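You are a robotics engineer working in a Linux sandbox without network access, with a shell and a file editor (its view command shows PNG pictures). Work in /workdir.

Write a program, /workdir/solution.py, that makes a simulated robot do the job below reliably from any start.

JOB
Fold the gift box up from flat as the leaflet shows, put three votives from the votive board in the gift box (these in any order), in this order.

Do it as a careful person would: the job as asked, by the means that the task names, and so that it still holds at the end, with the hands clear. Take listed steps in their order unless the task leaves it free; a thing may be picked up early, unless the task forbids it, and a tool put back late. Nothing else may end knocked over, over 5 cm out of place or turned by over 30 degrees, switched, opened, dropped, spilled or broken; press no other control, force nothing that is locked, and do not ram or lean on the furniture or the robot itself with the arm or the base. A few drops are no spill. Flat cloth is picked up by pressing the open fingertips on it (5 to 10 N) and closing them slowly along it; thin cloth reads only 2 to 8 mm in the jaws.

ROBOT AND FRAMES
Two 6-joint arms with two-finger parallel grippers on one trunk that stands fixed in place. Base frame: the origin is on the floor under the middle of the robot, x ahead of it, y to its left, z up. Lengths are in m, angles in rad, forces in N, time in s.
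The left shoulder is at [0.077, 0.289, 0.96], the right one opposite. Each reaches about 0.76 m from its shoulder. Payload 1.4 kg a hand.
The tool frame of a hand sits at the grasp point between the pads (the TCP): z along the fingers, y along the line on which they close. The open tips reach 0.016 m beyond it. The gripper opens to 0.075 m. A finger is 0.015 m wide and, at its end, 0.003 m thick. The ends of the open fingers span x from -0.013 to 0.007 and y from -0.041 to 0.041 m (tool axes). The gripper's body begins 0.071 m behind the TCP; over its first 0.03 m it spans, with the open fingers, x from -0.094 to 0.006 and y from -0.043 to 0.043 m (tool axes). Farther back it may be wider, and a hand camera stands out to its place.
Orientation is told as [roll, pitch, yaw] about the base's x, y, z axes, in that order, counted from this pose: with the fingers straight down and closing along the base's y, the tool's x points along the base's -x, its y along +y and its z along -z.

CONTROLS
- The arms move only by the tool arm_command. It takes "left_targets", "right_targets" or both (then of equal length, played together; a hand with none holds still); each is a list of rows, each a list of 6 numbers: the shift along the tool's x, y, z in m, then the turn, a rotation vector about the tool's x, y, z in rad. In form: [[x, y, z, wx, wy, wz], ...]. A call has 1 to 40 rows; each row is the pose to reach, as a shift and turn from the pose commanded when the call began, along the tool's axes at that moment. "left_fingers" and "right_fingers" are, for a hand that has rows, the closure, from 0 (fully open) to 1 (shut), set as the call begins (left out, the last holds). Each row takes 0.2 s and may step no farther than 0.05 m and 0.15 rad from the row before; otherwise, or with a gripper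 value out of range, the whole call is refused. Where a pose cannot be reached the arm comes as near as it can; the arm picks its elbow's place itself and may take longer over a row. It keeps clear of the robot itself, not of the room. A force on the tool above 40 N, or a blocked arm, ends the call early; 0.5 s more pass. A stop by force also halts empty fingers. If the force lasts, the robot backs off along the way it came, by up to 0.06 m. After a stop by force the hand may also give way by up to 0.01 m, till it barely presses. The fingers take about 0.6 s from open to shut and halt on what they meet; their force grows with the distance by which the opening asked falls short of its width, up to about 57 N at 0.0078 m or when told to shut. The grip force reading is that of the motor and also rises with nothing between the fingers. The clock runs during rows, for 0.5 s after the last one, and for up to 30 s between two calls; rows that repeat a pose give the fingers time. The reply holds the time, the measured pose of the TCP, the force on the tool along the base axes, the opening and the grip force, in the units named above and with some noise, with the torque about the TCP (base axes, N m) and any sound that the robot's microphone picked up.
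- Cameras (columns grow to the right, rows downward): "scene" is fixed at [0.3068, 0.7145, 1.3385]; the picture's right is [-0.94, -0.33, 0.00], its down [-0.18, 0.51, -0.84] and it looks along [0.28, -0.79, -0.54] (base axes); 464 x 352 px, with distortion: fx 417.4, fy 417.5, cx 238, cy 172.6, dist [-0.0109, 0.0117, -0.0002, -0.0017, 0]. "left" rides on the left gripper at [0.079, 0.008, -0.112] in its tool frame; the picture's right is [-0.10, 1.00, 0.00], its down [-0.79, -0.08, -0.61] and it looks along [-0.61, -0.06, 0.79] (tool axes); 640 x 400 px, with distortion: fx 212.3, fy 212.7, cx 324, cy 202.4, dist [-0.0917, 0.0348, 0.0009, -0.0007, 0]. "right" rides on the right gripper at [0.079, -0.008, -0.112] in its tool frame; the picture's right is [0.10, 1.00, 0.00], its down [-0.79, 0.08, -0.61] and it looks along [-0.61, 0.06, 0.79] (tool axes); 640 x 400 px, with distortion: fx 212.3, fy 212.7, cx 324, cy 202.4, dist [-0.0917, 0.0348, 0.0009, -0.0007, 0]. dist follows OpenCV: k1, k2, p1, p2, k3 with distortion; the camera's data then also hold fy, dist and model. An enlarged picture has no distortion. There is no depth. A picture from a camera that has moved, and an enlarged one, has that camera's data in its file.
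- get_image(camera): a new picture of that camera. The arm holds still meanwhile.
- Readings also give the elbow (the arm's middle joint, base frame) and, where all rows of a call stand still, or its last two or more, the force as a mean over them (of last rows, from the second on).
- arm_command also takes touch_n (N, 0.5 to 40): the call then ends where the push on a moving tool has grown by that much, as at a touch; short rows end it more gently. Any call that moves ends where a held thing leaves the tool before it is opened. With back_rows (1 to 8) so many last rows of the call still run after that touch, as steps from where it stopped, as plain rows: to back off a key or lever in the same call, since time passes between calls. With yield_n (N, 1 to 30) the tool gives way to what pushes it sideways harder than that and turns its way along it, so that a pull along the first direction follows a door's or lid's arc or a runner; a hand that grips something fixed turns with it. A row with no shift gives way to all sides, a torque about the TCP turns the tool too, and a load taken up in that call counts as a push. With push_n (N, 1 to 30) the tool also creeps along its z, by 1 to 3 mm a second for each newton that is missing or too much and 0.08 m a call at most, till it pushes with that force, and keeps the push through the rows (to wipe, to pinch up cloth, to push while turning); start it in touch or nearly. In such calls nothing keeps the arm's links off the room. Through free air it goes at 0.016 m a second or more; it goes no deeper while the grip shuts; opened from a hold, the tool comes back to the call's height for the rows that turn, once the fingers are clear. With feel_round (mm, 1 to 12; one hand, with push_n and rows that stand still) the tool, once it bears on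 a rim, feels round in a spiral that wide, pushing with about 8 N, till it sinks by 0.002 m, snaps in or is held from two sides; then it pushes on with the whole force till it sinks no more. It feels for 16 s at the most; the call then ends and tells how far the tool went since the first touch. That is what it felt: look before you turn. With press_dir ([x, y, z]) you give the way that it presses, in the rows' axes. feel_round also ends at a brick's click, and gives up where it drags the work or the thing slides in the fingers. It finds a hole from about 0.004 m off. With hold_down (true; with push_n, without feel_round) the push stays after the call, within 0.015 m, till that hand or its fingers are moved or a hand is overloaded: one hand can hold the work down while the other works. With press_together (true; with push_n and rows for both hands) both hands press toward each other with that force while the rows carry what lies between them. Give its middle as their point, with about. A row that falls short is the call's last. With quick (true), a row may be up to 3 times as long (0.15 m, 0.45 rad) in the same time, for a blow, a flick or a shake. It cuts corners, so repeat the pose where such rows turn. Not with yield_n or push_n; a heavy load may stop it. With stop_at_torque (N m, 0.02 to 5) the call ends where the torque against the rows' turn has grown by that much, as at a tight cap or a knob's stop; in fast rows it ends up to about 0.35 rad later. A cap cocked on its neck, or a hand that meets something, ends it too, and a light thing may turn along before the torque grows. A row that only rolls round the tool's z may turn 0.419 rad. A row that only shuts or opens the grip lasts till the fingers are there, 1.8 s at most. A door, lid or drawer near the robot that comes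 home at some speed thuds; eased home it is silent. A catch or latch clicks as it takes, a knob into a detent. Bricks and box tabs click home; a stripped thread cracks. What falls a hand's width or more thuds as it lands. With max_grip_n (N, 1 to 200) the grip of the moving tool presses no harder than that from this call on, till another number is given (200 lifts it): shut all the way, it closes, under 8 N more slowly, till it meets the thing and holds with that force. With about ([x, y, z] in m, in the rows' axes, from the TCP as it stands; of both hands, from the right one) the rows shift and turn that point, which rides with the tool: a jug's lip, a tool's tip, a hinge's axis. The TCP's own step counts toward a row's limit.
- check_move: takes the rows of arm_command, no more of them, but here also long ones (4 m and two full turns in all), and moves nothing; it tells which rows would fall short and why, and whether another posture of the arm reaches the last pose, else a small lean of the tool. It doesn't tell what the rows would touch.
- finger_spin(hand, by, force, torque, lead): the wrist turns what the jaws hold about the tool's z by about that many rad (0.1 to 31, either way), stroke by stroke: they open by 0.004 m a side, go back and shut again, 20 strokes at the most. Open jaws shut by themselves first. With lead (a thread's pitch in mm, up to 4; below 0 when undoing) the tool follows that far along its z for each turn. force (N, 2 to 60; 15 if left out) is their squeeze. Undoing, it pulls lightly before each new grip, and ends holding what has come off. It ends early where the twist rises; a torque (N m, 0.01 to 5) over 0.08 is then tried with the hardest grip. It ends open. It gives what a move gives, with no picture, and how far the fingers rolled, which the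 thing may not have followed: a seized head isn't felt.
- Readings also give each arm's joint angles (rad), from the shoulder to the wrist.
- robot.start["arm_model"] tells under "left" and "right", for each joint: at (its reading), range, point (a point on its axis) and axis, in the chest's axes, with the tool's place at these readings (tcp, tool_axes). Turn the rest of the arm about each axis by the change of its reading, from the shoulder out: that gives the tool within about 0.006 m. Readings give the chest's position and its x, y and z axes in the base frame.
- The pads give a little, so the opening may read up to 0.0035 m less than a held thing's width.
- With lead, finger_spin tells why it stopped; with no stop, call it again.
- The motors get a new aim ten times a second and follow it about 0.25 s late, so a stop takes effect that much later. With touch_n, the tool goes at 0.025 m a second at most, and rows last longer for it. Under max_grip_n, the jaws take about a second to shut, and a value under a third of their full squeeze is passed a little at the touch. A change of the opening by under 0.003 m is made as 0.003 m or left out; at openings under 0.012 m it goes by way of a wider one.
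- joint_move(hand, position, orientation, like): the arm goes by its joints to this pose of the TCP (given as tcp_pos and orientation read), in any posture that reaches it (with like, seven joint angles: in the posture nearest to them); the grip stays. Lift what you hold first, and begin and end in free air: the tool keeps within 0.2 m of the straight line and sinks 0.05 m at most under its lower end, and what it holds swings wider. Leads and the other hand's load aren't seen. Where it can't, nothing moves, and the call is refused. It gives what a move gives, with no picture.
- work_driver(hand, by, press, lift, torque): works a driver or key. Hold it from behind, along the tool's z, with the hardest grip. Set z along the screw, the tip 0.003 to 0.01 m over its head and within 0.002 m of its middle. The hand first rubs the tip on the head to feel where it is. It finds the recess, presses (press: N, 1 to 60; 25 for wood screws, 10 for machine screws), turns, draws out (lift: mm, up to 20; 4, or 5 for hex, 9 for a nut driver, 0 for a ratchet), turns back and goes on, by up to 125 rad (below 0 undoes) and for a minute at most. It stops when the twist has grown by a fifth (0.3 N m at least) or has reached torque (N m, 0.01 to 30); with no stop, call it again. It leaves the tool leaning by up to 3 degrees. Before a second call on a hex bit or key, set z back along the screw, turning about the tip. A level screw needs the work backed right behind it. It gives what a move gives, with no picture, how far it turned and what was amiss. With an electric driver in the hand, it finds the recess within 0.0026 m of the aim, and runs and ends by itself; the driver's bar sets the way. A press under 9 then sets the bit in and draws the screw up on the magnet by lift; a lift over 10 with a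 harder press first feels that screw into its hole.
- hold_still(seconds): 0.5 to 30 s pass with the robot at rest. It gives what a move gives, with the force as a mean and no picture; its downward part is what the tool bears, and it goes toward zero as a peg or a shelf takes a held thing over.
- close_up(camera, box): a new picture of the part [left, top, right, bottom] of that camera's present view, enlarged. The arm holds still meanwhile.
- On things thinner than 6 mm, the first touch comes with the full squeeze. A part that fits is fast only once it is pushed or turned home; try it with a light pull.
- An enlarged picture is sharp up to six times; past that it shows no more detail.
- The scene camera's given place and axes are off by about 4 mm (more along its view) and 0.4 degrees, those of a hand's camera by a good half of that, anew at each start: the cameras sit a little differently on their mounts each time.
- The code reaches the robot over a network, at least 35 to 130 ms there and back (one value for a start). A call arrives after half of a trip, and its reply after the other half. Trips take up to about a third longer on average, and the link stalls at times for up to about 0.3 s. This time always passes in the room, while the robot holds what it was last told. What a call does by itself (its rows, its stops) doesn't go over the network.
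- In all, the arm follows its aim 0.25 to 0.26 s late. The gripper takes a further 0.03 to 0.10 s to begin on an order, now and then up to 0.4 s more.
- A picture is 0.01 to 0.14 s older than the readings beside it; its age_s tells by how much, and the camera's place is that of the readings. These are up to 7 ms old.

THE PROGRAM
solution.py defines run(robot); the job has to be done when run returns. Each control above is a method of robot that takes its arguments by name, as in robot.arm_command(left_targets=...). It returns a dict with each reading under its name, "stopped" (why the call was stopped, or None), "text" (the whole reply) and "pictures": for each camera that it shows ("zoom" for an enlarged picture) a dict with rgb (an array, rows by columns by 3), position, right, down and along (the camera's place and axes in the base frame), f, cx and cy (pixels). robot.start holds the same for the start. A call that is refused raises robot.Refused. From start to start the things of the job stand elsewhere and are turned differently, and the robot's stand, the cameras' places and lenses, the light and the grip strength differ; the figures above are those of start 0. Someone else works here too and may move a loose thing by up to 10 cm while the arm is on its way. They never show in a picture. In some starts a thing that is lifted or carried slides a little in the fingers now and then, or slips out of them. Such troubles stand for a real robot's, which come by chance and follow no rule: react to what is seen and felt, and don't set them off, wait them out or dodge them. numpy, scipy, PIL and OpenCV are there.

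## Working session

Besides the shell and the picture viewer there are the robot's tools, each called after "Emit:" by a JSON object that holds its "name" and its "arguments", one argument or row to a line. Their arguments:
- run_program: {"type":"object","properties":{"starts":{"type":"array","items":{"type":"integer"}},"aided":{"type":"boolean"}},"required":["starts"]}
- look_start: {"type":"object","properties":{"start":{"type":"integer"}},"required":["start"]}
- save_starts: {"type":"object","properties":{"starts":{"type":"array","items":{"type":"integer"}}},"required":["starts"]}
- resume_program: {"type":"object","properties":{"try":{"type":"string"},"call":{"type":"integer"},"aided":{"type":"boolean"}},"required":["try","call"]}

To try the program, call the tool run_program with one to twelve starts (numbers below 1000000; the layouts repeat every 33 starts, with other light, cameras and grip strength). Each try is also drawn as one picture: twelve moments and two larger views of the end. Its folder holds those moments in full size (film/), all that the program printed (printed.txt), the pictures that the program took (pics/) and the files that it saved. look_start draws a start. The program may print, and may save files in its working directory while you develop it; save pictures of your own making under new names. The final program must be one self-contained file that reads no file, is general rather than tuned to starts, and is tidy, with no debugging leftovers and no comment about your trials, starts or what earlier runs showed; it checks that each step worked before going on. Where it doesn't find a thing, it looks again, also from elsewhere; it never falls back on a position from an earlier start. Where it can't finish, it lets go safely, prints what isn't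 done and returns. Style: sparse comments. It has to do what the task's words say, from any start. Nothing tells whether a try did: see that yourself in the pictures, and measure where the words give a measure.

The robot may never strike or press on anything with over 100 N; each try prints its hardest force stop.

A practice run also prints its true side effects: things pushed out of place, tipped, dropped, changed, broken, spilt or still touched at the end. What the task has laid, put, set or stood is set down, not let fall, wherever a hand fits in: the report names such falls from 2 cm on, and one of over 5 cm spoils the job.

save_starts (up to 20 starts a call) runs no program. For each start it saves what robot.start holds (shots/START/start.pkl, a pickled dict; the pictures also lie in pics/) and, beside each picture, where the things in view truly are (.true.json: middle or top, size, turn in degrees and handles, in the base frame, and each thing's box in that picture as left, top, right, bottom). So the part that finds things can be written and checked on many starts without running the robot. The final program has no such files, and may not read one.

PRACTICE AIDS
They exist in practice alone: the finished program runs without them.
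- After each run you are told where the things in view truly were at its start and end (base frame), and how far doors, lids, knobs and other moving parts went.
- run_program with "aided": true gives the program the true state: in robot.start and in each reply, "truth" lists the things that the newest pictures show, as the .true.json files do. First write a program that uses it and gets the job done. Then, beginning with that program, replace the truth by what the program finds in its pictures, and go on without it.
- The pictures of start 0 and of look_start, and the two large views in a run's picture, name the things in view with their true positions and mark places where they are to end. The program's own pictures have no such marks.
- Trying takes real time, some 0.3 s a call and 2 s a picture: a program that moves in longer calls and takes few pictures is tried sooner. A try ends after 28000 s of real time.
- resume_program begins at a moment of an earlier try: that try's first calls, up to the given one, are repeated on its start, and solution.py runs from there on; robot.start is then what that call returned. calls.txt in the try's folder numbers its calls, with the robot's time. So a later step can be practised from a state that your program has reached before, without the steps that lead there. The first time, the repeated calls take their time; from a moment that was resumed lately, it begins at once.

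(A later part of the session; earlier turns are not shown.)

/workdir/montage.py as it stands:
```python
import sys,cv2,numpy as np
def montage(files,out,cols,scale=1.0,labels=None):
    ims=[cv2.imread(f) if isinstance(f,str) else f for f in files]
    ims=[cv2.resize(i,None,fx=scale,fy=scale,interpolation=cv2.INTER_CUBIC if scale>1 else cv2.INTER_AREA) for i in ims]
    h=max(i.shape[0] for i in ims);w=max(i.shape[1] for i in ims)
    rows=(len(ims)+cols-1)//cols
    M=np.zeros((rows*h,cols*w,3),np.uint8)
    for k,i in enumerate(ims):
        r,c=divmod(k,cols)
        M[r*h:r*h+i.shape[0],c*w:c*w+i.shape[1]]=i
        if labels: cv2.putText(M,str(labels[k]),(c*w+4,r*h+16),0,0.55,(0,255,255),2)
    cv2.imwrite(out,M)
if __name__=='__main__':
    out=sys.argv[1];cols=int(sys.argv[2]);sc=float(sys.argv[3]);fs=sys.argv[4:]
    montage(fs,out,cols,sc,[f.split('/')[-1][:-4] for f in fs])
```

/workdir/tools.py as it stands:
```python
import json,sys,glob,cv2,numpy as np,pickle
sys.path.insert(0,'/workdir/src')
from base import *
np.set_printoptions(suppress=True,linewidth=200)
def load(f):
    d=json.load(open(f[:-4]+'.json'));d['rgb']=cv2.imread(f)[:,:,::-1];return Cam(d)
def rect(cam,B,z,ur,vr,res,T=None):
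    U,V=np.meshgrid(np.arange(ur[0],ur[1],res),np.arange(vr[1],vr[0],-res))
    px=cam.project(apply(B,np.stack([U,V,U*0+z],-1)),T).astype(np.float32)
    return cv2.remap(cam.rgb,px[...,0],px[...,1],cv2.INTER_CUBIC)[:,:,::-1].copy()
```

```bash
cd /workdir; cat src/base.py src/box.py
```

```text
import numpy as np
import cv2
from scipy.spatial.transform import Rotation as Rot

DOWN = np.diag([-1.0, 1.0, -1.0])
SIDES = ("left", "right")


def unit(v):
    v = np.asarray(v, float)
    return v / np.linalg.norm(v)


def pose(R=np.eye(3), p=(0, 0, 0)):
    T = np.eye(4)
    T[:3, :3] = R
    T[:3, 3] = p
    return T


def inv(T):
    return pose(T[:3, :3].T, -T[:3, :3].T @ T[:3, 3])


def rot(v):
    return cv2.Rodrigues(np.asarray(v, float).reshape(3, 1))[0]


def rotvec(R):
    return Rot.from_matrix(R).as_rotvec()


def apply(T, pts):
    return np.asarray(pts, float) @ T[:3, :3].T + T[:3, 3]


def rpy(r, p, y):
    return Rot.from_euler("xyz", [r, p, y]).as_matrix() @ DOWN


def between(A, B, s):
    R = A[:3, :3] @ rot(s * rotvec(A[:3, :3].T @ B[:3, :3]))
    return pose(R, A[:3, 3] + s * (B[:3, 3] - A[:3, 3]))


class Cam:
    def __init__(self, pic):
        self.rgb = np.ascontiguousarray(pic["rgb"])
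        R = np.array([pic["right"], pic["down"], pic["along"]], float).T
        u, _, vt = np.linalg.svd(R)
        self.T = pose(u @ vt, pic["position"])
        self.f = np.array([pic["f"], pic.get("fy", pic["f"])])
        self.c = np.array([pic["cx"], pic["cy"]])
        self.dist = np.array(pic.get("dist", np.zeros(5)), float)
        self.h, self.w = self.rgb.shape[:2]

    def pixels(self, q):
        z = np.maximum(q[..., 2], 1e-4)
        x, y = q[..., 0] / z, q[..., 1] / z
        k1, k2, p1, p2, k3 = self.dist
        r2 = np.minimum(x * x + y * y, 6.0)
        g = 1 + r2 * (k1 + r2 * (k2 + r2 * k3))
        xd = x * g + 2 * p1 * x * y + p2 * (r2 + 2 * x * x)
        yd = y * g + p1 * (r2 + 2 * y * y) + 2 * p2 * x * y
        return np.stack([xd, yd], -1) * self.f + self.c

    def project(self, pts, T=None):
        return self.pixels(apply(inv(self.T if T is None else T), pts))

    def rays(self, px):
        K = np.array([[self.f[0], 0, self.c[0]], [0, self.f[1], self.c[1]], [0, 0, 1]])
        px = np.asarray(px, float).reshape(-1, 1, 2)
        stop = (cv2.TERM_CRITERIA_COUNT, 30, 0)
        n = cv2.undistortPointsIter(px, K, self.dist, None, None, stop).reshape(-1, 2)
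        return np.c_[n, np.ones(len(n))]

    def on_level(self, px, z, T=None):
        T = self.T if T is None else T
        d = self.rays(px) @ T[:3, :3].T
        return T[:3, 3] + d * ((z - T[2, 3]) / d[:, 2])[:, None]


class Chain:
    """Forward and inverse kinematics of one arm from the given joint model."""

    def __init__(self, model, chest):
        keep = [i for i, a in enumerate(model["axis"]) if np.linalg.norm(a) > 0.5]
        self.keep = keep
        self.at = np.array(model["at"])[keep]
        self.range = np.array(model["range"])[keep]
        self.axis = np.array([unit(model["axis"][i]) for i in keep])
        self.point = np.array(model["point"])[keep] + chest
        u, _, vt = np.linalg.svd(np.array(model["tool_axes"]).T)
        self.tool = pose(u @ vt, np.array(model["tcp"]) + chest)

    def forward(self, q):
        T = np.eye(4)
        axes, points = [], []
        for a, p, d in zip(self.axis, self.point, q - self.at):
            axes.append(T[:3, :3] @ a)
            points.append(apply(T, p))
            R = rot(a * d)
            T = T @ pose(R, p - R @ p)
        return T @ self.tool, np.array(axes), np.array(points)

    def solve(self, goal, q, margin=0.03, weight=0.05):
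        """Nearest joints to q for the pose, and the miss; at a limit the turn gives way first."""
        low, high = self.range[:, 0] + margin, self.range[:, 1] - margin
        q = np.clip(q, low, high)
        for _ in range(40):
            T, axes, points = self.forward(q)
            e = np.r_[goal[:3, 3] - T[:3, 3], weight * rotvec(goal[:3, :3] @ T[:3, :3].T)]
            J = np.c_[np.cross(axes, T[:3, 3] - points), weight * axes].T
            for _ in range(2):
                dq = np.linalg.solve(J.T @ J + (1e-6 + 0.02 * e @ e + 0.002 * np.linalg.norm(e)) * np.eye(6), J.T @ e)
                J = J * ~((q <= low) & (dq < 0) | (q >= high) & (dq > 0))
            if np.linalg.norm(e) < 2e-5 or np.abs(dq).max() < 1e-4:
                break
            q = np.clip(q + dq / max(1, np.abs(dq).max() / 0.4), low, high)
        return q, np.linalg.norm(e)


HALF = 0.0014


def blank():
    """The panels as {name: (parent, hinge point, hinge axis, outline)}, drawn flat in the box frame."""
    def strip(u0, v0, u1, v1):
        return [(u0, -v0), (u1, -v1), (u1, v1), (u0, v0)]

    parts = {"base": (None, (0, 0), (1, 0), strip(-103.1, 56.5, 103.1, 56.5))}
    ear = np.array([(99.8, 59.5), (151.7, 59.5), (151.7, 92), (128, 106.2), (99.8, 107.4)])
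    for s in (-1, 1):
        parts["wall", s] = ("base", (0, s * 56.5), (s, 0), np.add(strip(-99.8, 26.45, 99.8, 26.45), (0, s * 82.95)))
        for e in (-1, 1):
            parts["ear", s, e] = (("wall", s), (e * 99.8, 0), (0, -e), ear * (e, s))
    for e in (-1, 1):
        parts["outer", e] = ("base", (e * 103.1, 0), (0, -e), strip(e * 103.1, 57.9, e * 156.2, 57.9))
        parts["top", e] = (("outer", e), (e * 156.2, 0), (0, -e), strip(e * 156.2, 54.2, e * 163.1, 54.2))
        parts["inner", e] = (("top", e), (e * 163.1, 0), (0, -e), strip(e * 163.1, 54.2, e * 212.8, 51))
    return {k: (parent, np.r_[np.divide(at, 1000), HALF], np.r_[axis, 0.0],
                np.c_[np.divide(outline, 1000), np.full(len(outline), HALF)])
            for k, (parent, at, axis, outline) in parts.items()}


PANELS = blank()
NAMES = list(PANELS)
CREASE = {k: 3 + i for i, k in enumerate(NAMES) if i}
PLACE = [0, 1, 3]
OFFSET = {"left": slice(16, 22), "right": slice(28, 34)}
MOUNT = {"left": slice(22, 28), "right": slice(34, 40)}
PLAY = slice(40, 46)
APEXES = np.array([(0.005, -0.0395, 0.016), (0.005, 0.0395, 0.016)])


def rim_points(step=0.005):
    """Points along all panel edges: panel index, place, direction, outward normal."""
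    rows = []
    for i, (name, (_, _, _, outline)) in enumerate(PANELS.items()):
        for a, b in zip(outline, np.roll(outline, -1, 0)):
            length, d = np.linalg.norm(b - a), unit(b - a)
            n = np.cross(d, (0, 0, 1))
            n *= np.sign(n @ (a - outline.mean(0)))
            for s in np.linspace(0.004, length - 0.004, int(length / step) - 1) if length > 0.012 else []:
                p = a + d * s
                if abs(p[0]) < 0.21 or not 0.017 < abs(p[1]) < 0.043:
                    rows.append(np.r_[i, p, d, n])
    rows = np.array(rows)
    return rows[:, 0].astype(int), rows[:, 1:4], rows[:, 4:7], rows[:, 7:]


RIM = rim_points()
PRISMS = [np.vstack([o + (0, 0, HALF), o - (0, 0, HALF)]) for _, _, _, o in PANELS.values()]
CARRIES = np.eye(len(NAMES), dtype=bool)
for _i, _name in enumerate(NAMES[1:], 1):
    CARRIES[:, _i] |= CARRIES[:, NAMES.index(PANELS[_name][0])]


def box_frame(x):
    return pose(rot((0, 0, x[3])), x[:3])


def panel_frames(x):
    frames = {"base": box_frame(x)}
    for name in NAMES[1:]:
        parent, at, axis, _ = PANELS[name]
        R = rot(axis * x[CREASE[name]])
        frames[name] = frames[parent] @ pose(R, at - R @ at)
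    return np.array(list(frames.values()))


def sample(img, px):
    px = px.astype(np.float32)
    return cv2.remap(img, px[..., 0], px[..., 1], cv2.INTER_LINEAR, borderMode=cv2.BORDER_REPLICATE)


class View:
    """A hand camera's picture, with the joints at which it was taken."""
    SIZE, FOCAL, MIDDLE = (500, 760), 210.0, np.array([380.0, 250.0])

    def __init__(self, cam, arm):
        self.cam, self.arm, self.q = cam, arm, arm.q.copy()
        a = cv2.GaussianBlur(cam.rgb.astype(np.float32), (0, 0), 0.7)
        self.light = a.mean(2)
        self.tint = 0.6 * a[..., 1] + 0.4 * a[..., 2] - a[..., 0]
        self.teal = (self.tint > 0.3 * a[..., 1] + 4) & (a[..., 1] > 0.75 * a[..., 2])
        bright = self.light > 0.42 * np.percentile(self.light, 85)
        vote = np.where(self.teal, 1.0, -1.0 * bright).astype(np.float32)
        grid = (np.dstack(np.mgrid[:self.SIZE[0], :self.SIZE[1]][::-1]) - self.MIDDLE) / self.FOCAL
        px = cam.pixels(np.dstack([grid, np.ones(self.SIZE)])).astype(np.float32)
        self.vote = cv2.remap(vote, px[..., 0], px[..., 1], cv2.INTER_LINEAR)

    def place(self, x):
        side = self.arm.side
        T, axes, points = self.arm.chain.forward(self.q + x[OFFSET[side]] + x[PLAY])
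        m = x[MOUNT[side]]
        return T @ self.arm.camera @ pose(rot(m[3:]), m[:3]), axes, points

    def fingertips(self):
        """Pixels of the open fingers' tips."""
        green, found = self.cam.rgb[..., 1].astype(np.float32), []
        grid = np.dstack(np.mgrid[-10:16:0.25, -12:12:0.25][::-1])
        for px in self.cam.pixels(apply(inv(self.arm.camera), APEXES)):
            patch = sample(green, px + grid)
            dark = patch < (np.percentile(patch[-12:], 15) + np.percentile(patch[:12], 30)) / 2
            labels = cv2.connectedComponents(dark.astype(np.uint8))[1]
            finger = labels == np.bincount(labels[-1], dark[-1]).argmax()
            top = finger.any(1).argmax()
            found.append(px + (grid[top:top + 4][finger[top:top + 4]][:, 0].mean(), grid[top, 0, 1]))
        return np.array(found)

    def plain(self, q):
        return np.clip(q[..., :2] / np.maximum(q[..., 2:], 0.005) * self.FOCAL + self.MIDDLE, -2e4, 2e4)

    def draw(self, frames):
        mask = np.zeros(self.SIZE, np.uint8)
        for T, prism in zip(frames, PRISMS):
            hull = cv2.convexHull(np.round(self.plain(apply(T, prism)) * 8).astype(np.int32))
            cv2.fillConvexPoly(mask, hull, 1, shift=3)
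        return mask

    def overlap(self, x, to_camera):
        mask = self.draw(to_camera @ panel_frames(x))
        return cv2.mean(self.vote, mask)[0] * cv2.countNonZero(mask)

    def edges(self, x, reach):
        """Where the box's outline shows within reach pixels of the model's: panel, flat point, normal, pixel."""
        frames = inv(self.place(x)[0]) @ panel_frames(x)
        panel, p, d, n = RIM
        R, cam = frames[panel, :3, :3], self.cam
        q = np.einsum("nij,nj->ni", R, p) + frames[panel, :3, 3]
        across = np.cross(q, np.einsum("nij,nj->ni", R, d))
        across *= np.sign(np.einsum("ni,nij,nj->n", across, R, n))[:, None] / np.linalg.norm(across, axis=1)[:, None]
        face = np.sign((across * R[:, :, 2]).sum(1))[:, None] * HALF
        p, q = p + face * (0, 0, 1), q + face * R[:, :, 2]
        beyond = np.round(self.plain(q + across * q[:, 2:] * 2.5 / self.FOCAL)).astype(int)
        beyond = np.clip(beyond, 0, np.array(self.SIZE[::-1]) - 1)
        px = cam.pixels(q)
        keep = (self.draw(frames)[beyond[:, 1], beyond[:, 0]] == 0) & (q[:, 2] > 0.04)
        keep &= (np.abs(q[:, :2]) < 1.9 * q[:, 2:]).all(1) & (px > 4).all(1) & (px < (cam.w - 5, cam.h - 5)).all(1)
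        if not keep.any():
            return panel[keep], p[keep], px[keep], px[keep]
        along = cam.pixels(q + np.einsum("nij,nj->ni", R, d) * 5e-4) - px
        normal = along[:, ::-1] * (1, -1) / (np.linalg.norm(along, axis=1)[:, None] + 1e-9)
        normal *= np.sign((normal * (cam.pixels(q + across * 5e-4) - px)).sum(1))[:, None]
        panel, p, px, normal = panel[keep], p[keep], px[keep], normal[keep]
        s = np.arange(-reach - 4, reach + 4.01, 0.5)
        line = px[:, None] + s[None, :, None] * normal[:, None]
        tint, light = sample(self.tint, line), sample(self.light, line)
        drop = tint[:, :-4] - tint[:, 4:]
        i, k = np.arange(len(px)), drop[:, 6:-6].argmax(1) + 6
        a, b, c = drop[i, k - 1], drop[i, k], drop[i, k + 1]
        hit = px + normal * (s[k + 2] + 0.5 * np.clip(0.5 * (a - c) / np.minimum(a - 2 * b + c, -1e-6), -1, 1))[:, None]
        inside, outside = tint[i, k - 6], tint[i, k + 10]
        ok = (b > 8) & (inside > 12) & (outside < 0.15 * inside) & (light[i, k + 10] > 1.1 * light[i, k - 6] + 8)
        ok &= (hit > 4).all(1) & (hit < (cam.w - 5, cam.h - 5)).all(1)
        return panel[ok], p[ok], normal[ok], hit[ok]

    def misfit(self, x, panel, p, normal, hit):
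        """Pixel distances of the matched edge points and their derivatives by the state."""
        C, axes, points = self.place(x)
        frames = panel_frames(x)
        w = np.einsum("nij,nj->ni", frames[panel, :3, :3], p) + frames[panel, :3, 3]
        q = apply(inv(C), w)
        px = self.cam.pixels(q)
        slope = np.stack([((self.cam.pixels(q + e) - px) * normal).sum(1) for e in np.eye(3) * 1e-5], 1) / 1e-5
        g = slope @ C[:3, :3].T
        turn = lambda axis, at: (np.cross(axis, w - at) * g).sum(1)
        J = np.zeros((len(w), len(x)))
        J[:, :3], J[:, 3] = g, turn((0, 0, 1), x[:3])
        for i, name in enumerate(NAMES[1:], 1):
            _, at, axis, _ = PANELS[name]
            J[:, CREASE[name]] = turn(frames[i, :3, :3] @ axis, apply(frames[i], at)) * CARRIES[i, panel]
        side = self.arm.side
        J[:, OFFSET[side]] = J[:, PLAY] = -np.stack([turn(a, at) for a, at in zip(axes, points)], 1)
        J[:, MOUNT[side]] = -np.c_[slope, np.cross(q, slope)]
        return ((px - hit) * normal).sum(1), J


class Belief:
    """Gaussian estimate of the box's place and creases and of both arms' joint offsets and camera mounts."""

    def __init__(self):
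        arm = np.r_[np.full(6, 0.03), 0.002, 0.002, 0.003, np.full(3, 0.005)]
        self.x = np.zeros(46)
        self.cov = np.diag(np.r_[0.1, 0.1, 0.01, 1.0, np.full(12, 0.003), arm, arm, np.full(6, 0.003)] ** 2)

    @property
    def frame(self):
        return box_frame(self.x)

    def angle(self, *name):
        return np.degrees(self.x[CREASE[name]])

    def forget(self, index, sigma):
        index = np.arange(len(self.x))[index]
        self.cov[index, :] = self.cov[:, index] = 0
        self.cov[index, index] = np.square(sigma)

    def expect(self, name, degrees, spread):
        self.x[CREASE[name]] = np.radians(degrees)
        self.forget([CREASE[name]], np.radians(spread))

    def sight_fingers(self, views):
        """Ties a camera's mount to its hand by where the fingertips show."""
        view = views[0]
        seen, index = np.median([v.fingertips() for v in views], 0).ravel(), MOUNT[view.arm.side]

        def expected(m):
            return view.cam.pixels(apply(inv(view.arm.camera @ pose(rot(m[3:]), m[:3])), APEXES)).ravel()

        miss, J = seen - expected(self.x[index]), np.zeros((4, len(self.x)))
        J[:, index] = np.array([expected(self.x[index] + d) - expected(self.x[index]) for d in np.eye(6) * 1e-5]).T / 1e-5
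        if np.abs(miss).max() < 11:
            gain = self.cov @ J.T @ np.linalg.inv(J @ self.cov @ J.T + 0.2 * np.eye(4))
            self.x, self.cov = self.x + gain @ miss, self.cov - gain @ J @ self.cov

    def climb(self, view, x, index, steps, rounds=4):
        """Pattern search for the state whose silhouette covers the most teal."""
        to_camera = inv(view.place(x)[0])
        best, steps = view.overlap(x, to_camera), np.array(steps, float)
        for _ in range(rounds):
            for _ in range(12):
                before = best
                for i, step in zip(index, steps):
                    for sign in (1, -1):
                        y = x.copy()
                        y[i] += sign * step
                        score = view.overlap(y, to_camera)
                        if score > best + 2:
                            x, best = y, score
                            break
                if best == before:
                    break
            steps /= 2
        return x, best

    def refine(self, view, x, reaches):
        """Edge fit from x. Returns the state, its covariance and the number of edge points that agree."""
        info = np.linalg.inv(self.cov)
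        H, r = info, np.zeros(0)
        for reach in reaches:
            match = view.edges(x, reach)
            if len(match[0]) < 12:
                return x, self.cov, 0
            scale = max(0.6, reach / 6)
            for _ in range(3):
                r, J = view.misfit(x, *match)
                weight = 1 / (1 + (r / scale) ** 2) / (2 * scale) ** 2
                H = info + J.T @ (J * weight[:, None])
                x = x - np.linalg.solve(H, info @ (x - self.x) + J.T @ (weight * r))
        return x, np.linalg.inv(H), int((np.abs(r) < 1).sum())
```

```bash
cd /workdir; cat src/arm.py src/job.py src/dev.py; cat mk.sh last.sh
```

```text
class Trouble(Exception):
    pass


FRICTION = np.radians([0.27, 0.9, 0.68, 0.7, 0.8, 0.65])
STIFFNESS = np.array([80.0, 80.0, 80.0, 10.0, 10.0, 10.0])
MOST_SHIFT, MOST_TURN = 0.132, 0.45
TIP = np.array([0.0, 0.0, 0.016])
WIDE = 75.0


class Arm:
    """One arm. Poses are those of the fingertips' middle, corrected for the joints' offsets."""

    def __init__(self, side, start):
        self.side = side
        self.chain = Chain(start["arm_model"][side], np.array(start["chest position"]))
        self.offset = np.zeros(6)
        self.note(start)
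        self.rest()
        self.way = np.zeros(6)
        self.camera = inv(self.read) @ Cam(start["pictures"][side]).T

    def note(self, r):
        s = self.side
        self.read = pose(rpy(*r[s + "_orientation"]), r[s + "_tcp_pos"])
        self.q = self.chain.solve(self.read, np.array(r[s + "_joint angles"])[self.chain.keep], -0.1)[0]
        self.force = np.array(r[s + "_wrist_force"])
        self.opening = r[s + "_opening"] * 1000

    def rest(self):
        self.sent, self.aim, self.goal = self.read.copy(), self.q.copy(), self.q.copy()

    def tip_at(self, q):
        return self.chain.forward(q + self.offset)[0] @ pose(p=TIP)

    @property
    def tip(self):
        return self.tip_at(self.q)

    def joints_for(self, T, q=None):
        """Joints for a fingertip pose, sought from q or from an easy posture; None where it is out of reach."""
        if q is None:
            d = T[:3, 3] - self.chain.point[0]
            q = np.array([-np.arctan2(d[1], d[0]), 0.6, 1.6, 1.0, np.pi / 2, 0])
        q, miss = self.chain.solve(T @ pose(p=-TIP), q + self.offset, 0.06)
        return q - self.offset if miss < 0.001 else None

    def can(self, *poses):
        q = None
        for T in poses:
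            q = self.joints_for(T, q)
            if q is None or q[2] < 0.5:
                return False
        return True

    def lead(self, q, force):
        """How far the aim has to lie beyond q to overcome friction and exert the force, as far as the arm allows."""
        T, axes, points = self.chain.forward(q + self.offset)
        at = TIP + (force[3:] if len(force) > 3 else 0)
        give = np.cross(axes, apply(T, at) - points) @ force[:3] / STIFFNESS
        while True:
            lead = give + FRICTION * self.way
            if (np.linalg.norm(lead @ np.cross(axes, T[:3, 3] - points)) < MOST_SHIFT
                    and np.linalg.norm(lead @ axes) < MOST_TURN):
                return lead
            give *= 0.98

    def follow(self, track, force):
        aims, mark = [], self.goal
        for q in track:
            moved = np.abs(q - mark) > 0.002
            self.way, mark = np.where(moved, np.sign(q - mark), self.way), np.where(moved, q, mark)
            aims.append(q + self.lead(q, force))
        self.goal = track[-1]
        return aims

    def plan(self, path, force, step, turn):
        """Joint aims for rows through the poses of path; force is what the tip is to exert."""
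        A, track = self.tip_at(self.goal), [self.goal]
        for B in path:
            n = int(np.ceil(max(np.linalg.norm(B[:3, 3] - A[:3, 3]) / step,
                                np.linalg.norm(rotvec(A[:3, :3].T @ B[:3, :3])) / turn, 1e-6)))
            for i in range(n):
                track.append(self.joints_for(between(A, B, (i + 1) / n), track[-1]))
                if track[-1] is None:
                    raise Trouble(f"a place is out of the {self.side} arm's reach")
            A = B
        return self.follow(track[1:], force)

    def flight(self, T):
        """Joint aims for a way through free air, on which the fingertips keep their height."""
        end = self.joints_for(T)
        if end is None:
            raise Trouble(f"a place is out of the {self.side} arm's reach")
        A, track = self.tip_at(self.goal), []
        for s in np.linspace(0, 1, int(np.abs((end - self.goal) * (3, 3, 3, 1, 1, 1)).max() / 0.14) + 2)[1:]:
            q = self.goal + s * (end - self.goal)
            straight = self.joints_for(pose(self.tip_at(q)[:3, :3], A[:3, 3] + s * (T[:3, 3] - A[:3, 3])), q)
            track.append(q if straight is None else straight)
        return self.follow(track, np.zeros(3))


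class Rig:
    def __init__(self, robot):
        self.robot = robot
        self.arms = {s: Arm(s, robot.start) for s in SIDES}
        self.box = Belief()
        self.note(robot.start)

    def note(self, r):
        if "left_tcp_pos" in r:
            self.last = r
            for a in self.arms.values():
                a.note(r)
        if 'truth' in r: self.truth = r['truth']  #DEV
        return r

    def send(self, aims, hold=0, fingers={}, **options):
        n = max(len(a) for a in aims.values())
        rows = {}
        for s, a in aims.items():
            arm = self.arms[s]
            rows[s] = [arm.sent] + [arm.chain.forward(q)[0] for q in a + a[-1:] * (n - len(a))]
            arm.aim = a[-1]
        fine = {s: [] for s in aims}
        for i in range(n):
            d = [inv(rows[s][i]) @ rows[s][i + 1] for s in aims]
            k = int(max(max(np.linalg.norm(T[:3, 3]) / 0.048, np.linalg.norm(rotvec(T[:3, :3])) / 0.147) for T in d)) + 1
            for s in aims:
                fine[s] += [between(rows[s][i], rows[s][i + 1], (j + 1) / k) for j in range(k)]
        for s in aims:
            fine[s] += fine[s][-1:] * hold
        for k in range(0, len(fine[s]), 40):
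            args = dict(options, **{s + "_fingers": float(np.clip(1 - v / WIDE, 0, 1)) for s, v in fingers.items()})
            for s in aims:
                rel = [inv(self.arms[s].sent) @ T for T in fine[s][k:k + 40]]
                args[s + "_targets"] = [np.r_[T[:3, 3], rotvec(T[:3, :3])].tolist() for T in rel]
            r = self.note(self.robot.arm_command(**args))
            for s in aims:
                self.arms[s].sent = fine[s][k:k + 40][-1]
            for line in r['text'].split('\n'):  #DEV
                if not line.startswith(('left_','right_','time','chest','stops so')) and 'joints allow' not in line: print('  TEXT',line[:300])  #DEV
            if "out of reach" in r["text"]:
                raise Trouble("an arm fell short of its aim")
            if r["stopped"]:
                for s in aims:
                    self.arms[s].rest()
                break
        return r

    def go(self, paths, force={}, step=0.04, turn=0.12, hold=0, **kw):
        aims = {s: self.arms[s].plan(p if isinstance(p, list) else [p], np.array(force.get(s, (0, 0, 0)), float), step, turn)
                for s, p in paths.items()}
        return self.send(aims, hold, **kw)

    def fly(self, side, T, **options):
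        return self.send({side: self.arms[side].flight(T)}, **options)

    def settle(self, side, tol=0.0015, tries=4):
        a = self.arms[side]
        want = a.tip_at(a.goal)
        for _ in range(tries):
            if np.linalg.norm(a.tip[:3, 3] - want[:3, 3]) < tol:
                return True
            e = a.goal - a.q
            move = np.abs(e) > np.radians([0.1, 0.12, 0.12, 0.25, 0.25, 0.5])
            same = np.sign(e) == a.way
            aim = np.where(move, np.where(same, a.aim + 0.8 * e, a.q + 0.8 * e + 0.9 * FRICTION * np.sign(e)), a.aim)
            a.way = np.where(move, np.sign(e), a.way)
            self.send({side: [aim]}, 1)
        return False

    def view(self, side):
        r = self.note(self.robot.get_image(camera=side))
        return View(Cam(r["pictures"][side]), self.arms[side])

    def look(self, side, view=None):
        """Updates the belief from a picture; returns how many outline points agree with it."""
        view, box = view or self.view(side), self.box
        box.x[PLAY] = 0
        box.forget(PLAY, 0.003)
        sigma = np.sqrt(np.diag(box.cov))
        loose = [i for i in PLACE + list(CREASE.values()) if sigma[i] > (0.008 if i < 2 else 0.1)]
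        starts = [box.x.copy()]
        doubt = max(CREASE.values(), key=lambda i: sigma[i])
        if sigma[doubt] > 0.15:
            starts += [box.x + k * sigma[doubt] * (np.arange(len(sigma)) == doubt) for k in (-1.3, 1.3)]
        reaches = (24, 14, 8, 4, 3) if sigma[OFFSET[side]].min() > 0.015 else (10, 6, 4, 3)
        fits = [box.refine(view, box.climb(view, x, loose, sigma[loose].clip(0, 0.2))[0] if loose else x, reaches) for x in starts]
        x, cov, count = max(fits, key=lambda f: f[2])
        if count >= 30:
            box.x, box.cov = x, cov
            for s, arm in self.arms.items():
                arm.offset = x[OFFSET[s]] + x[PLAY] * (s == side)
        dev_look(self, view, x, count)  #DEV
        return count


L, R = SIDES
UP = np.array([0.0, 0.0, 1.0])


def hand(frame, p, head, lean=0, tilt=0):
    """Fingertip pose at p (mm). The fingers' bulge faces head; they point that way by lean, to its left by tilt."""
    a = np.radians([head, tilt, lean])
    return frame @ pose(rot((0, 0, a[0])) @ rot((a[1], 0, 0)) @ rot((0, -a[2], 0)) @ DOWN, np.array(p) / 1000)


def by_finger(T, finger, opening):
    """The hand's pose that puts one finger's tip (1 or -1 along the tool's y) at T."""
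    return T @ pose(p=(0, -finger * opening / 2000, 0))


class Job(Rig):
    def find_blank(self):
        view, box = self.view(L), self.box
        box.x[2] = 0.74
        found = []
        for y in (0.0, 0.15, 0.3):
            for yaw in (-120, -90, -60):
                x = box.x.copy()
                x[PLACE] = 0.46, y, np.radians(yaw)
                found.append(box.climb(view, x, PLACE, (0.04, 0.04, 0.2), 2))
        box.x = max(found, key=lambda f: f[1])[0]
        box.x[3] = box.x[3] % np.pi - np.pi
        box.forget(PLACE, (0.03, 0.03, 0.11))
        self.look(L, view)
        self.calibrate(L, (((-40, -40, 170), 80, 15), ((-50, -50, 110), 20, 15), ((-20, -50, 90), 130, 15), ((-50, -40, 60), 40, 0)))

    def calibrate(self, side, stands):
        views = []
        for stand in stands:
            self.go({side: hand(self.box.frame, *stand)}, fingers={side: WIDE}, max_grip_n=200)
            views.append(self.view(side))
            self.look(side, views[-1])
        print('tips', [v.fingertips().ravel().round(1) for v in views])  #DEV
        self.box.sight_fingers(views)

    def crease(self, name, along=0):
        """Frame on the table under a crease: x along it, y toward the box's middle."""
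        _, at, axis, _ = PANELS[name]
        outward = np.cross(UP, axis)
        return self.box.frame @ pose(np.c_[-axis, -outward, UP], at * (1, 1, 0) - axis * along / 1000)

    def finger_in(self, frame, finger):
        arm = self.arms[L]
        return apply(inv(frame) @ arm.tip, (0, finger * arm.opening / 2000, 0)) * 1000

    def rim(self, name):
        """How far out from a crease and how high the free edge beyond it is, in mm."""
        last = ("inner", name[1]) if name[0] != "wall" else name
        outline = PANELS[last][3]
        edge = outline[2:].mean(0) if last == ("wall", 1) else outline[:2].mean(0) if last == ("wall", -1) else outline[1:3].mean(0)
        p = apply(inv(self.crease(name)) @ panel_frames(self.box.x)[NAMES.index(last)], edge) * 1000
        return -p[1], p[2]

    def stroke(self, name, along, inner, lean, roll, squeeze, close=False):
        """One finger holds the card down inside a crease, the other takes the panel's edge; the hand rolls over."""
        arm, K = self.arms[L], self.crease(name, along)
        edge, height = self.rim(name)
        opening = min(WIDE - 0.5, edge + 24)
        y = min(18, opening - edge - 3.5)

        def at(y, z, tilt, opening):
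            return by_finger(hand(K, (0, y, z), 90 - 90 * inner, lean, inner * tilt), inner, opening)

        def press(down, inward, share):
            return {L: np.r_[K[:3, 1] * inward - UP * down, 0, inner * (share - 0.5) * arm.opening / 1000, 0]}

        above = 13 + max(height, 0)
        self.go({L: [at(y, above + 20, 3, opening), at(y, above, 3, opening)]}, step=0.02, fingers={L: opening}, max_grip_n=200)
        self.look(L)
        K = self.crease(name, along)
        self.go({L: at(y, 8, 3, opening)}, step=0.01)
        self.settle(L, 0.001); rep(self,'hover')  #DEV
        self.go({L: at(y, -1, 3, opening)}, step=0.003)
        z = self.finger_in(K, inner)[2]
        self.go({L: at(y, z, 3, opening)}, press(28, 2, 0.85)); rep(self,'press')  #DEV
        self.go({L: at(y, z, 3, y + edge)}, press(28, 4, 0.85), fingers={L: 0}, max_grip_n=squeeze, hold=4); rep(self,'shut')  #DEV
        y = self.finger_in(K, inner)[1]
        for tilt, down, inward, turn in ((roll * 0.5, 28, 3.5, 0.04), (roll, 28, 3.5, 0.025)):
            self.go({L: at(y, z, -tilt, arm.opening - 1.5)}, press(down, inward, 1.1), turn=turn); rep(self,'roll')  #DEV
        for _ in range(4 if close else 0):
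            before = arm.opening
            self.go({L: at(self.finger_in(K, inner)[1], z, -roll, max(arm.opening - 10, 2))}, press(18, 3, 1.0), fingers={L: 0}, max_grip_n=squeeze + 8); rep(self,'close')  #DEV
            if arm.opening < 25 or arm.opening > before - 1:
                break
        shut = arm.opening
        y = self.finger_in(K, inner)[1]
        self.go({L: at(y, z, -roll, WIDE)}, press(20, -1, 1.0), fingers={L: WIDE}, step=0.015, max_grip_n=200); rep(self,'open')  #DEV
        y = self.finger_in(K, inner)[1]
        self.go({L: at(y, z, -roll, WIDE)}, press(3, -1, 1.0))
        self.go({L: [at(y, z + 12, -roll, WIDE), at(y + 5, 75, -3, WIDE)]}, step=0.03); rep(self,'off')  #DEV
        self.box.forget(PLACE, (0.012, 0.012, 0.06))
        return shut

    def stance(self, name, inner, alongs, roll):
        """The place along a crease and the lean that leave the hand the most roll, up to the one asked."""
        while True:
            for lean in (3, 10, 18):
                for along in alongs:
                    K = self.crease(name, along)
                    poses = [by_finger(hand(K, (0, 14, 3), 90 - 90 * inner, lean, inner * t), inner, 66) for t in (3, -roll - 4)]
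                    if self.arms[L].can(*poses):
                        return along, lean, roll
            roll -= 3
            if roll < 9:
                raise RuntimeError("crease out of reach")

    def grip(self, side, newtons, below):
        """Shuts the jaws where they are and waits until they stop."""
        arm = self.arms[side]
        for _ in range(4):
            before = arm.opening
            self.send({side: [arm.aim]}, 4, {side: 0}, max_grip_n=newtons)
            if arm.opening < below or arm.opening > before - 0.5:
                break
        return arm.opening

    def overfold(self, name, along, inner, lean, length, peak, tilt):
        """Takes a half raised panel by its edge, presses it over, and brings it back upright, still held."""
        arm, K = self.arms[L], self.crease(name, along)
        angle, radius = np.radians(self.box.angle(*name) - 2), length - 8

        def at(y, z, tilt):
            return hand(K, (0, y, z), 90 - 90 * inner, lean, inner * tilt)

        def arc(degrees):
            return at(-radius * np.cos(np.radians(degrees)), 1 + radius * np.sin(np.radians(degrees)), -tilt)

        def press(down, inward):
            return {L: K[:3, 1] * inward - UP * down}

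        y, z = -radius * np.cos(angle), length * np.sin(angle) - 8
        self.go({L: [at(y, z + 35, 0), at(y, z, 0)]}, fingers={L: 30}, step=0.015, max_grip_n=200)
        self.settle(L)
        self.grip(L, 20, 4); rep(self,'pinch')  #DEV
        self.go({L: arc(85)}, press(8, 3), step=0.008); rep(self,'up')  #DEV
        self.go({L: [arc(110), arc(130)]}, press(14, 5), step=0.008, fingers={L: 0}, max_grip_n=12); rep(self,'over')  #DEV
        for down in (20, 25, 29):
            self.go({L: arc(peak)}, press(down, 4), step=0.008, fingers={L: 0}, max_grip_n=8); rep(self,'down')  #DEV
            if self.finger_in(K, -inner)[2] < 3 + radius * np.sin(np.radians(peak)):
                break
        self.go({L: [arc(125), arc(100), at(-2, radius + 3, 0)]}, press(3, 0), step=0.012, fingers={L: 0}, max_grip_n=15); rep(self,'back')  #DEV
        return inv(self.box.frame) @ at(-2, radius + 3, 0)

    def set_down(self, held, frame):
        """Slides the box, held by the hand at the box-frame pose held, to frame and lets go."""
        arm, box = self.arms[L], self.box
        self.go({L: frame @ held}, step=0.015, turn=0.06)
        self.settle(L, 0.003); rep(self,'moved')  #DEV
        T = arm.tip @ inv(held)
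        box.x[PLACE] = T[0, 3], T[1, 3], np.arctan2(T[1, 0], T[0, 0])
        box.forget(PLACE, (0.01, 0.01, 0.07))
        self.go({L: arm.tip_at(arm.goal)}, fingers={L: 35}, max_grip_n=200)
        self.go({L: pose(p=(0, 0, 0.04)) @ arm.tip_at(arm.goal)})

    def take_wall(self, s, u):
        """Pinches an upright long wall near its top; returns the hand's pose in the box frame."""
        box = self.box
        v = s * (56.5 + 45 * np.cos(np.radians(box.angle("wall", s))))
        self.go({L: [hand(box.frame, (u, v, z), 0, 3) for z in (85, 36)]}, step=0.02, fingers={L: 30}, max_grip_n=200)
        self.settle(L, 0.002)
        self.grip(L, 20, 4)
        return hand(np.eye(4), (u, s * 57.5, 36), 0, 3)

    def raise_wall(self, s, frame):
        name, box = ("wall", s), self.box
        alongs = [-s * u for u in (-40, -65, -85, 0, 40)]
        for attempt in range(10):
            angle = box.angle(*name)
            if angle > 80:
                break
            along, lean, roll = self.stance(name, -s, alongs, 15 if angle > 45 else 27)
            print('stroke', round(angle), along, lean, roll)  #DEV
            if angle > 45:
                self.set_down(self.overfold(name, along, -s, lean, 53, 150, roll), frame)
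                box.expect(name, 83, 10)
                for e in (-1, 1):
                    box.expect(("ear", s, e), -8, 8)
            else:
                self.stroke(name, along, -s, lean, roll, 12, angle >= 25)
                box.expect(name, min(angle + 15, 60), 15)
            self.go({L: hand(box.frame, (-70, s * 65, 80), 5, 10)})
            if self.look(L) < 30 or box.x[0] < 0.335: raise RuntimeError('lost')

    def hold(self, u=45):
        """The right hand takes the front wall and presses the box to the table."""
        arm, box = self.arms[R], self.box

        def at(z):
            return hand(box.frame, (u, -57 - z * np.cos(np.radians(box.angle("wall", -1))), z), 180, 33)

        self.fly(R, at(100), fingers={R: 32}, max_grip_n=200)
        self.look(R)
        self.go({R: [at(60), at(18)]}, step=0.015)
        self.settle(R, 0.002)
        self.grip(R, 30, 4); rep(self,'gripped',R)  #DEV
        self.held = arm.tip
        self.send({R: [q for share in (0.25, 0.5, 0.75, 1) for q in arm.plan([self.held], share * -20 * UP, 1, 1)]}); rep(self,'held',R)  #DEV

    def push(self, path, force, **options):
        """The left hand pushes along path while the right one leans against it."""
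        arm = self.arms[R]
        aims = self.arms[L].plan(path, force, options.pop("step", 0.008), 0.08)
        return self.send({L: aims, R: arm.plan([self.held], -20 * UP - 0.6 * force * (1, 1, 0), 1, 1)}, **options)

    def tuck_ear(self, s, e, peak=135):
        box, name = self.box, ("ear", s, e)
        B = box.frame
        hinge = np.array([e * 99.8, s * (56.5 + 25 * np.cos(np.radians(box.angle("wall", s))))])

        def ways(degrees):
            c, n = np.cos(np.radians(degrees)), np.sin(np.radians(degrees))
            return np.array([e * c, -s * n]), np.array([-e * n, -s * c])

        def at(degrees, z=24, gap=0):
            out, onward = ways(degrees)
            return hand(B, np.r_[hinge + 36 * out - (6 + gap) * onward + (e * 4, 0), z], 90 - 90 * e, -15)

        start = box.angle(*name)
        self.fly(L, at(start, 85, 16), fingers={L: 0}, max_grip_n=10)
        self.go({L: at(start, 24, 16)}, step=0.015)
        for stop in (45, 90, peak):
            if stop > start:
                force = B[:3, :2] @ ways(stop)[1] * 0.12 * np.radians(0.4 * stop + 9) / 0.036
                self.push([at(a) for a in np.arange(stop, max(stop - 45, start), -15)[::-1]], force); rep(self,f'ear{stop}')  #DEV
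        self.go({L: [at(peak - 30), at(75, 24, 8), at(75, 75, 8)]}, step=0.02)
        box.expect(name, 0.6 * (peak - 15), 10)

np.set_printoptions(suppress=True,linewidth=200)
import builtins,os,pickle,glob
_log=open('log.txt','w')
def print(*a): builtins.print(*a,file=_log,flush=True)
def tbox(g):
    b=[t for t in g.truth if t['name']=='gift box'][0]
    y=b['yaw'] if b['yaw']<0 else b['yaw']-180
    return pose(rot([0,0,np.radians(y)]),[b['centre'][0],b['centre'][1],0.74])
HIDE=set()
def angles(g):
    if not hasattr(g,'truth'): return ''
    d={''.join(w[0] for w in t['name'].split()[2:]):t['now'] for t in g.truth if 'now' in t}
    b=[t for t in g.truth if t['name']=='gift box']
    return ' '.join(f'{k}={v:.0f}' for k,v in sorted(d.items()) if abs(v)>0.9 and k not in HIDE)+(f" box {b[0]['centre'][0]:.3f} {b[0]['centre'][1]:.3f} {b[0]['yaw']:.0f}"+(f" t{b[0]['tilt']}" if b[0]['tilt'] else '') if b else '')
def tang(g,name):
    t=[t['now'] for t in g.truth if t['name']=='gift box '+name]
    return t[0] if t else np.nan
def short(k): return k[0][0]+''.join('-+'[i>0] for i in k[1:])
def overlay(view,x,k=1):
    im=cv2.resize(view.cam.rgb[:,:,::-1],None,fx=k,fy=k,interpolation=cv2.INTER_CUBIC)
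    fr=inv(view.place(x)[0])@panel_frames(x)
    for T,(_,_,_,o) in zip(fr,PANELS.values()):
        P=np.vstack([np.linspace(a,b,8) for a,b in zip(o,np.roll(o,-1,0))]);q=apply(T,P)
        if q[:,2].min()>.02: cv2.polylines(im,[np.round(((view.cam.pixels(q)+.5)*k-.5)*8).astype(np.int32)],True,(0,255,255),1,cv2.LINE_AA,3)
    for h in view.edges(x,3)[3]: cv2.circle(im,tuple(int(v) for v in np.round((h+.5)*k-.5)),1,(0,0,255),-1)
    return im
QUIET=[False];MUTE=set()
def dev_look(g,view,x,count):
    n=g.robot.n;cv2.imwrite(f'fit_{n:04d}.png',overlay(view,x))
    sg=np.sqrt(np.diag(g.box.cov))
    if not QUIET[0]: print(f'  look#{n}',view.arm.side[0],count,f'{x[0]:.3f} {x[1]:.3f} {x[2]:.3f} {np.degrees(x[3]):.1f}',' '.join(f'{short(k)}={np.degrees(x[i]):.0f}'+(f'~{np.degrees(sg[i]):.0f}' if sg[i]>.035 else '') for k,i in CREASE.items() if abs(x[i])>.02),'| T',angles(g))
def zoom(g,p,half=60):
    cam=g.scene
    x,y=cam.project(np.array(p))
    half=half*cam.f[0]/417/np.linalg.norm(cam.T[:3,3]-p)*0.9
    w,h=half,half*0.76
    x=np.clip(x,w,cam.w-w-1);y=np.clip(y,h,cam.h-h-1)
    g.note(g.robot.close_up(camera='scene',box=[int(x-w),int(y-h),int(x+w),int(y+h)]))
def tips(g,s,w=100):
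    g.note(g.robot.close_up(camera=s,box=[320-w,int(185-w*.62),320+w,int(185+w*.62)]))
def rep(g,t,s='left'):
    if t in MUTE: return
    a=g.arms[s];B=g.box.frame;T=inv(B)@a.tip;f=lambda k:' '.join(f'{v:.0f}' if i<1 and 0 else f'{v:.1f}' for i,v in enumerate(apply(T,(0,k*a.opening/2000,0))*1e3))
    print(f'{t}: +[{f(1)}] -[{f(-1)}] al {np.degrees(np.arcsin(T[2,1])):.1f} w {a.opening:.1f} N {g.last[s+"_grip_force"]:.0f} F',(B[:3,:3].T@a.force).round().astype(int),angles(g))
class Counted:
    def __init__(s,robot,n=0): s._r=robot;s.n=n;s.start=robot.start;s.Refused=robot.Refused
    def __getattr__(s,k):
        f=getattr(s._r,k)
        def call(*a,**kw):
            s.n+=1;return f(*a,**kw)
        return call
KEEP=('offset','aim','sent','goal','way')
def save(g,name):
    extra={k:v for k,v in g.__dict__.items() if k not in('robot','arms','box','last','scene','truth','left','right')}
    pickle.dump(dict(start=g.robot.start,n=g.robot.n,arms={s:{k:getattr(a,k) for k in KEEP} for s,a in g.arms.items()},extra=extra,box=g.box.__dict__),open(f'ck_{name}.pkl','wb'))
    print('CHECK',name,'call',g.robot.n)
def begin(robot,run=None,name=None,cls=None):
    robot=Counted(robot);cls=cls or globals().get('Job',Rig)
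    if run is None:
        g=cls(robot);g.scene=Cam(robot.start['pictures']['scene']);return g
    d=pickle.load(open(glob.glob(f'/workdir/runs/{run}*/ck_{name}.pkl')[0],'rb'))
    now=robot.start;robot.start=d['start'];robot.n=d['n']
    g=cls(robot);g.note(now);g.scene=Cam(robot.start['pictures']['scene']);g.box.__dict__.update(d['box']);g.__dict__.update(d['extra'])
    for s,a in g.arms.items(): a.__dict__.update(d['arms'][s])
    return g
def tname(k):
    lr=lambda e:'left' if e<0 else 'right';fb=lambda s:'front' if s<0 else 'back'
    if k[0]=='wall': return fb(k[1])+' wall'
    if k[0]=='ear': return f'{lr(k[2])} {fb(k[1])} ear'
    return lr(k[1])+{'outer':' outer wall','top':' wall top','inner':' inner wall'}[k[0]]
FLIP=[False]
def sync(g,spread=2):
    g.note(g.robot.get_image(camera='scene'))
    for k in CREASE:
        t=tang(g,tname((k[0],)+tuple(-i for i in k[1:]) if FLIP[0] else k))
        if t==t: g.box.expect(k,t,spread)
#!/bin/bash
cd /workdir; cat src/base.py src/box.py src/arm.py $(ls src/job*.py) src/dev.py src/$1.py > solution.py; python3 -m py_compile solution.py
#!/bin/bash
# last.sh [pattern] [cols] [scale] [n]   pattern: fit | zoom | left | right | none
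cd /workdir; d=$(ls -d runs/* | tail -1); echo $d; cat $d/log.txt; tail -5 $d/printed.txt
if [ "$1" = fit ]; then fs=$(ls $d/fit_*.png 2>/dev/null | tail -${4:-16}); else fs=$(ls $d/pics/*${1:-zoom}.png 2>/dev/null | tail -${4:-16}); fi
[ -n "$fs" ] && python3 montage.py v/a.png ${2:-4} ${3:-0.8} $fs; true
```

```bash
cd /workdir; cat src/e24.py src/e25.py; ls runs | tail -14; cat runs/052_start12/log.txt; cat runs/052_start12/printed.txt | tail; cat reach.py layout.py
```

```text
def run(robot):
    g=begin(robot,'046','rcal');robot=g.robot;HIDE.update(["fw","lfe","rfe"]);QUIET[0]=True;MUTE.update(['hover','press','open','off','shut'])
    g.go({R:hand(g.box.frame,(220,-60,130),172,33)})
    g.fly(L,hand(g.box.frame,(-40,-40,100),0,0))
    g.set_down(g.take_wall(-1,-20),pose(rot((0,0,np.radians(-62))),(0.405,0.19,g.box.x[2])))
    g.go({L:hand(g.box.frame,(-70,65,90),5,10)});g.look(L)
    F=pose(rot((0,0,np.radians(-95))),(0.395,0.19,g.box.x[2]))
    g.raise_wall(1,F);print(angles(g));save(g,'walls')
def run(robot):
    g=begin(robot,'051','walls');robot=g.robot;HIDE.update(["rbe","rfe"]);MUTE.update(['hover','press','open','off','shut'])
    B=g.box.frame;name=('top',-1)
    for i in range(2):
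        g.fly(L,hand(g.box.frame,(-180,0,75),90,3))
        g.stroke(name,5,-1,3,32,10)
        for k in ('top','inner'): g.box.expect((k,-1),g.box.angle(k,-1)+4,5)
        g.go({L:hand(g.box.frame,(-200,-30,70),90,10)});g.look(L)
    save(g,'flap')
    g.hold();zoom(g,g.box.frame[:3,3]+(0,0,.05),150)
    for s in (-1,1):
        g.tuck_ear(s,-1)
    g.fly(L,hand(g.box.frame,(-200,-30,80),90,10));g.look(L);zoom(g,g.box.frame[:3,3]+(0,0,.05),150);rep(g,'R',R)
    save(g,'ears')
039_start12
040_start12
041_start12
042_start12
043_start12
044_start12
045_start12
046_start12
047_start12
048_start12
049_start12
050_start12
051_start12
052_start12
  look#267 l 81 0.394 0.191 0.743 -95.7 w-=86 e--=-9 e-+=-9 w+=84 e++=-10 | T bw=80 fw=81 lbe=-3 lfe=-8 box 0.385 0.188 -96
roll: +[-206.3 -6.9 19.1] -[-140.1 -7.8 1.1] al 15.2 w 68.6 N 7 F [-4  1 25] bw=80 fw=81 lbe=-3 lfe=-8 liw=12 lwt=12 box 0.385 0.189 -96
roll: +[-197.3 -4.5 29.5] -[-154.2 -2.3 2.5] al 32.1 w 50.9 N 8 F [-8 -2 26] bw=73 fw=81 lbe=-3 lfe=-8 liw=33 low=2 lwt=5 box 0.384 0.188 -96 t2
  look#282 l 122 0.389 0.194 0.743 -95.4 w-=86 e--=-9 e-+=-9 w+=83 e+-=-1 e++=-10 t-=3~3 i-=4~4 | T fw=81 lbe=-3 lfe=-8 liw=11 row=1 box 0.384 0.187 -96
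  look#285 l 69 0.391 0.194 0.743 -95.7 w-=86 e--=-9 e-+=-9 w+=83 e+-=-2 e++=-10 t-=3~3 i-=4~4 | T bw=66 fw=81 lbe=-3 lfe=-8 liw=11 row=1 box 0.384 0.187 -96
roll: +[-204.3 -6.1 16.9] -[-144.7 -6.5 -0.9] al 16.6 w 62.2 N 9 F [-4  1 23] bw=66 fw=81 lbe=-3 lfe=-8 liw=29 lwt=6 box 0.384 0.190 -96
roll: +[-195.4 -4.2 28.9] -[-151.1 -4.1 0.1] al 33.0 w 52.8 N 7 F [-6 -1 26] bw=66 fw=81 lbe=-3 lfe=-8 liw=50 lwt=3 box 0.384 0.190 -96
  look#300 l 120 0.388 0.196 0.743 -95.6 w-=86 e--=-9 e-+=-9 w+=83 e+-=-2 e++=-10 t-=8~3 i-=10~4 | T fw=81 lbe=-3 lfe=-8 liw=21 lwt=1 box 0.384 0.190 -96
CHECK flap call 300
  look#302 r 41 0.388 0.195 0.743 -95.6 w-=86 e--=-9 e-+=-9 w+=82 e+-=-2 e++=-10 t-=8~3 i-=10~4 | T bw=63 fw=81 lbe=-3 lfe=-8 liw=21 lwt=1 box 0.384 0.190 -96
gripped: +[44.7 -57.9 19.0] -[44.7 -55.5 19.0] al -0.7 w 2.4 N 32 F [-1 -1  3] bw=64 fw=89 lbe=-3 lfe=-8 liw=21 lwt=1 box 0.380 0.190 -96
held: +[49.5 -61.4 13.3] -[49.5 -59.0 13.4] al -0.5 w 2.4 N 33 F [-3 -1 18] bw=64 fw=89 lbe=-3 lfe=-8 liw=21 lwt=1 box 0.380 0.190 -96
ear45: +[-129.7 -39.4 25.8] -[-129.7 -39.4 25.8] al 0.3 w 0.0 N 0 F [ 1 -4  1] bw=64 fw=88 lbe=-3 lfe=40 liw=21 lwt=1 box 0.380 0.190 -96
ear90: +[-104.0 -25.2 26.0] -[-104.0 -25.2 26.0] al 0.5 w 0.0 N 0 F [-3  1 -1] bw=64 fw=88 lbe=-3 lfe=91 liw=21 lwt=1 box 0.380 0.190 -96
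ear135: +[-73.0 -46.8 23.1] -[-73.0 -46.8 23.1] al 3.7 w 0.0 N 0 F [-2  2 -2] bw=64 fw=88 lbe=-3 lfe=169 liw=21 lwt=1 box 0.380 0.190 -96
ear45: +[-127.7 38.0 21.1] -[-127.7 38.0 21.1] al 0.5 w 0.0 N 0 F [-1  4 -1] bw=90 fw=88 lbe=44 lfe=87 liw=21 lwt=1 box 0.380 0.190 -96
ear90: +[-102.1 18.9 21.2] -[-102.1 18.9 21.2] al 1.2 w 0.0 N 0 F [-2  1 -1] bw=80 fw=88 lbe=93 lfe=87 liw=21 lwt=1 box 0.380 0.190 -96
ear135: +[-79.3 45.6 24.5] -[-79.3 45.6 24.5] al -3.3 w 0.0 N 0 F [-2 -2  0] bw=74 fw=88 lbe=147 lfe=87 liw=21 lwt=1 box 0.380 0.190 -96
  look#320 l 124 0.389 0.196 0.743 -95.7 w-=86 e--=72~10 e-+=-9 w+=82 e+-=72~10 e++=-10 t-=8~3 i-=11~4 | T bw=73 fw=88 lbe=74 lfe=87 liw=21 lwt=1 box 0.380 0.190 -96
R: +[45.8 -62.6 17.1] -[45.8 -60.2 17.2] al -0.9 w 2.4 N 33 F [ 0  1 16] bw=73 fw=88 lbe=74 lfe=87 liw=21 lwt=1 box 0.380 0.190 -96
CHECK ears call 321
from tools import *
st=pickle.load(open('shots/0/start.pkl','rb'))
ch={s:Chain(st['arm_model'][s],np.array(st['chest position'])) for s in SIDES}
q0={s:np.array(st[s+'_joint angles'])[ch[s].keep] for s in SIDES}
def hand(B,p,head,lean=0,side=0):
    R=rot([0,0,np.radians(head)])@rot([np.radians(side),0,0])@rot([0,-np.radians(lean),0])@DOWN
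    return B@pose(R,np.array(p)/1000)
def truth(i):
    th=[]
    for c in ['scene','left','right']: th+=json.load(open(f'shots/{i}/pics/000_{c}.true.json'))['things']
    return th
def tb(i):
    b=[t for t in truth(i) if t['name']=='gift box'][0]
    y=b['yaw'] if b['yaw']<0 else b['yaw']-180
    return pose(rot([0,0,np.radians(y)]),[b['centre'][0],b['centre'][1],0.74]),y
def ok(s,T,q=None):
    q,e=ch[s].solve(T@pose(p=(0,0,-.016)),q0[s] if q is None else q,0.08)
    return e<5e-4 and q[2]<np.radians(135),q
if __name__=='__main__':
  print(np.degrees(ch['left'].range).round())
  for i in range(33):
    B,y=tb(i);out=[]
    for lean in (0,10,20,30):
        best=(-9,0)
        for u in (-85,-40,0,40,85):
            q=None;m=-9
            for al in range(3,-43,-5):
                o,q=ok('left',hand(B,(u,-42,3),0,lean,al)@pose(p=(0,-.033,0)),q)
                if not o: break
                m=-al
            if m>best[0]: best=(m,u)
        out.append(best)
    print(i,B[:2,3].round(2),y,out)
from tools import *
from montage import montage
ims=[]
for i in range(33):
    th={}
    for c in ['scene','left','right']:
        for t in json.load(open(f'shots/{i}/pics/000_{c}.true.json'))['things']: th[t['name']]=t
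    c=load(f'shots/{i}/pics/000_left.png')
    B=pose(rot([0,0,-np.pi/2]),[0,0,0.74])
    im=rect(c,B,0,(-.75,.45),(.1,.85),0.004)
    for x in (.3,.4,.5,.6,.7):
        y=int((.85-x)/.004);cv2.line(im,(0,y),(8,y),(0,0,255))
    cv2.line(im,(0,int(.55/.004)),(300,int(.55/.004)),(0,0,255));cv2.line(im,(187,0),(187,200),(0,0,255))
    ims.append(im)
montage(ims,'v/a.png',6,1,list(range(33)))
```

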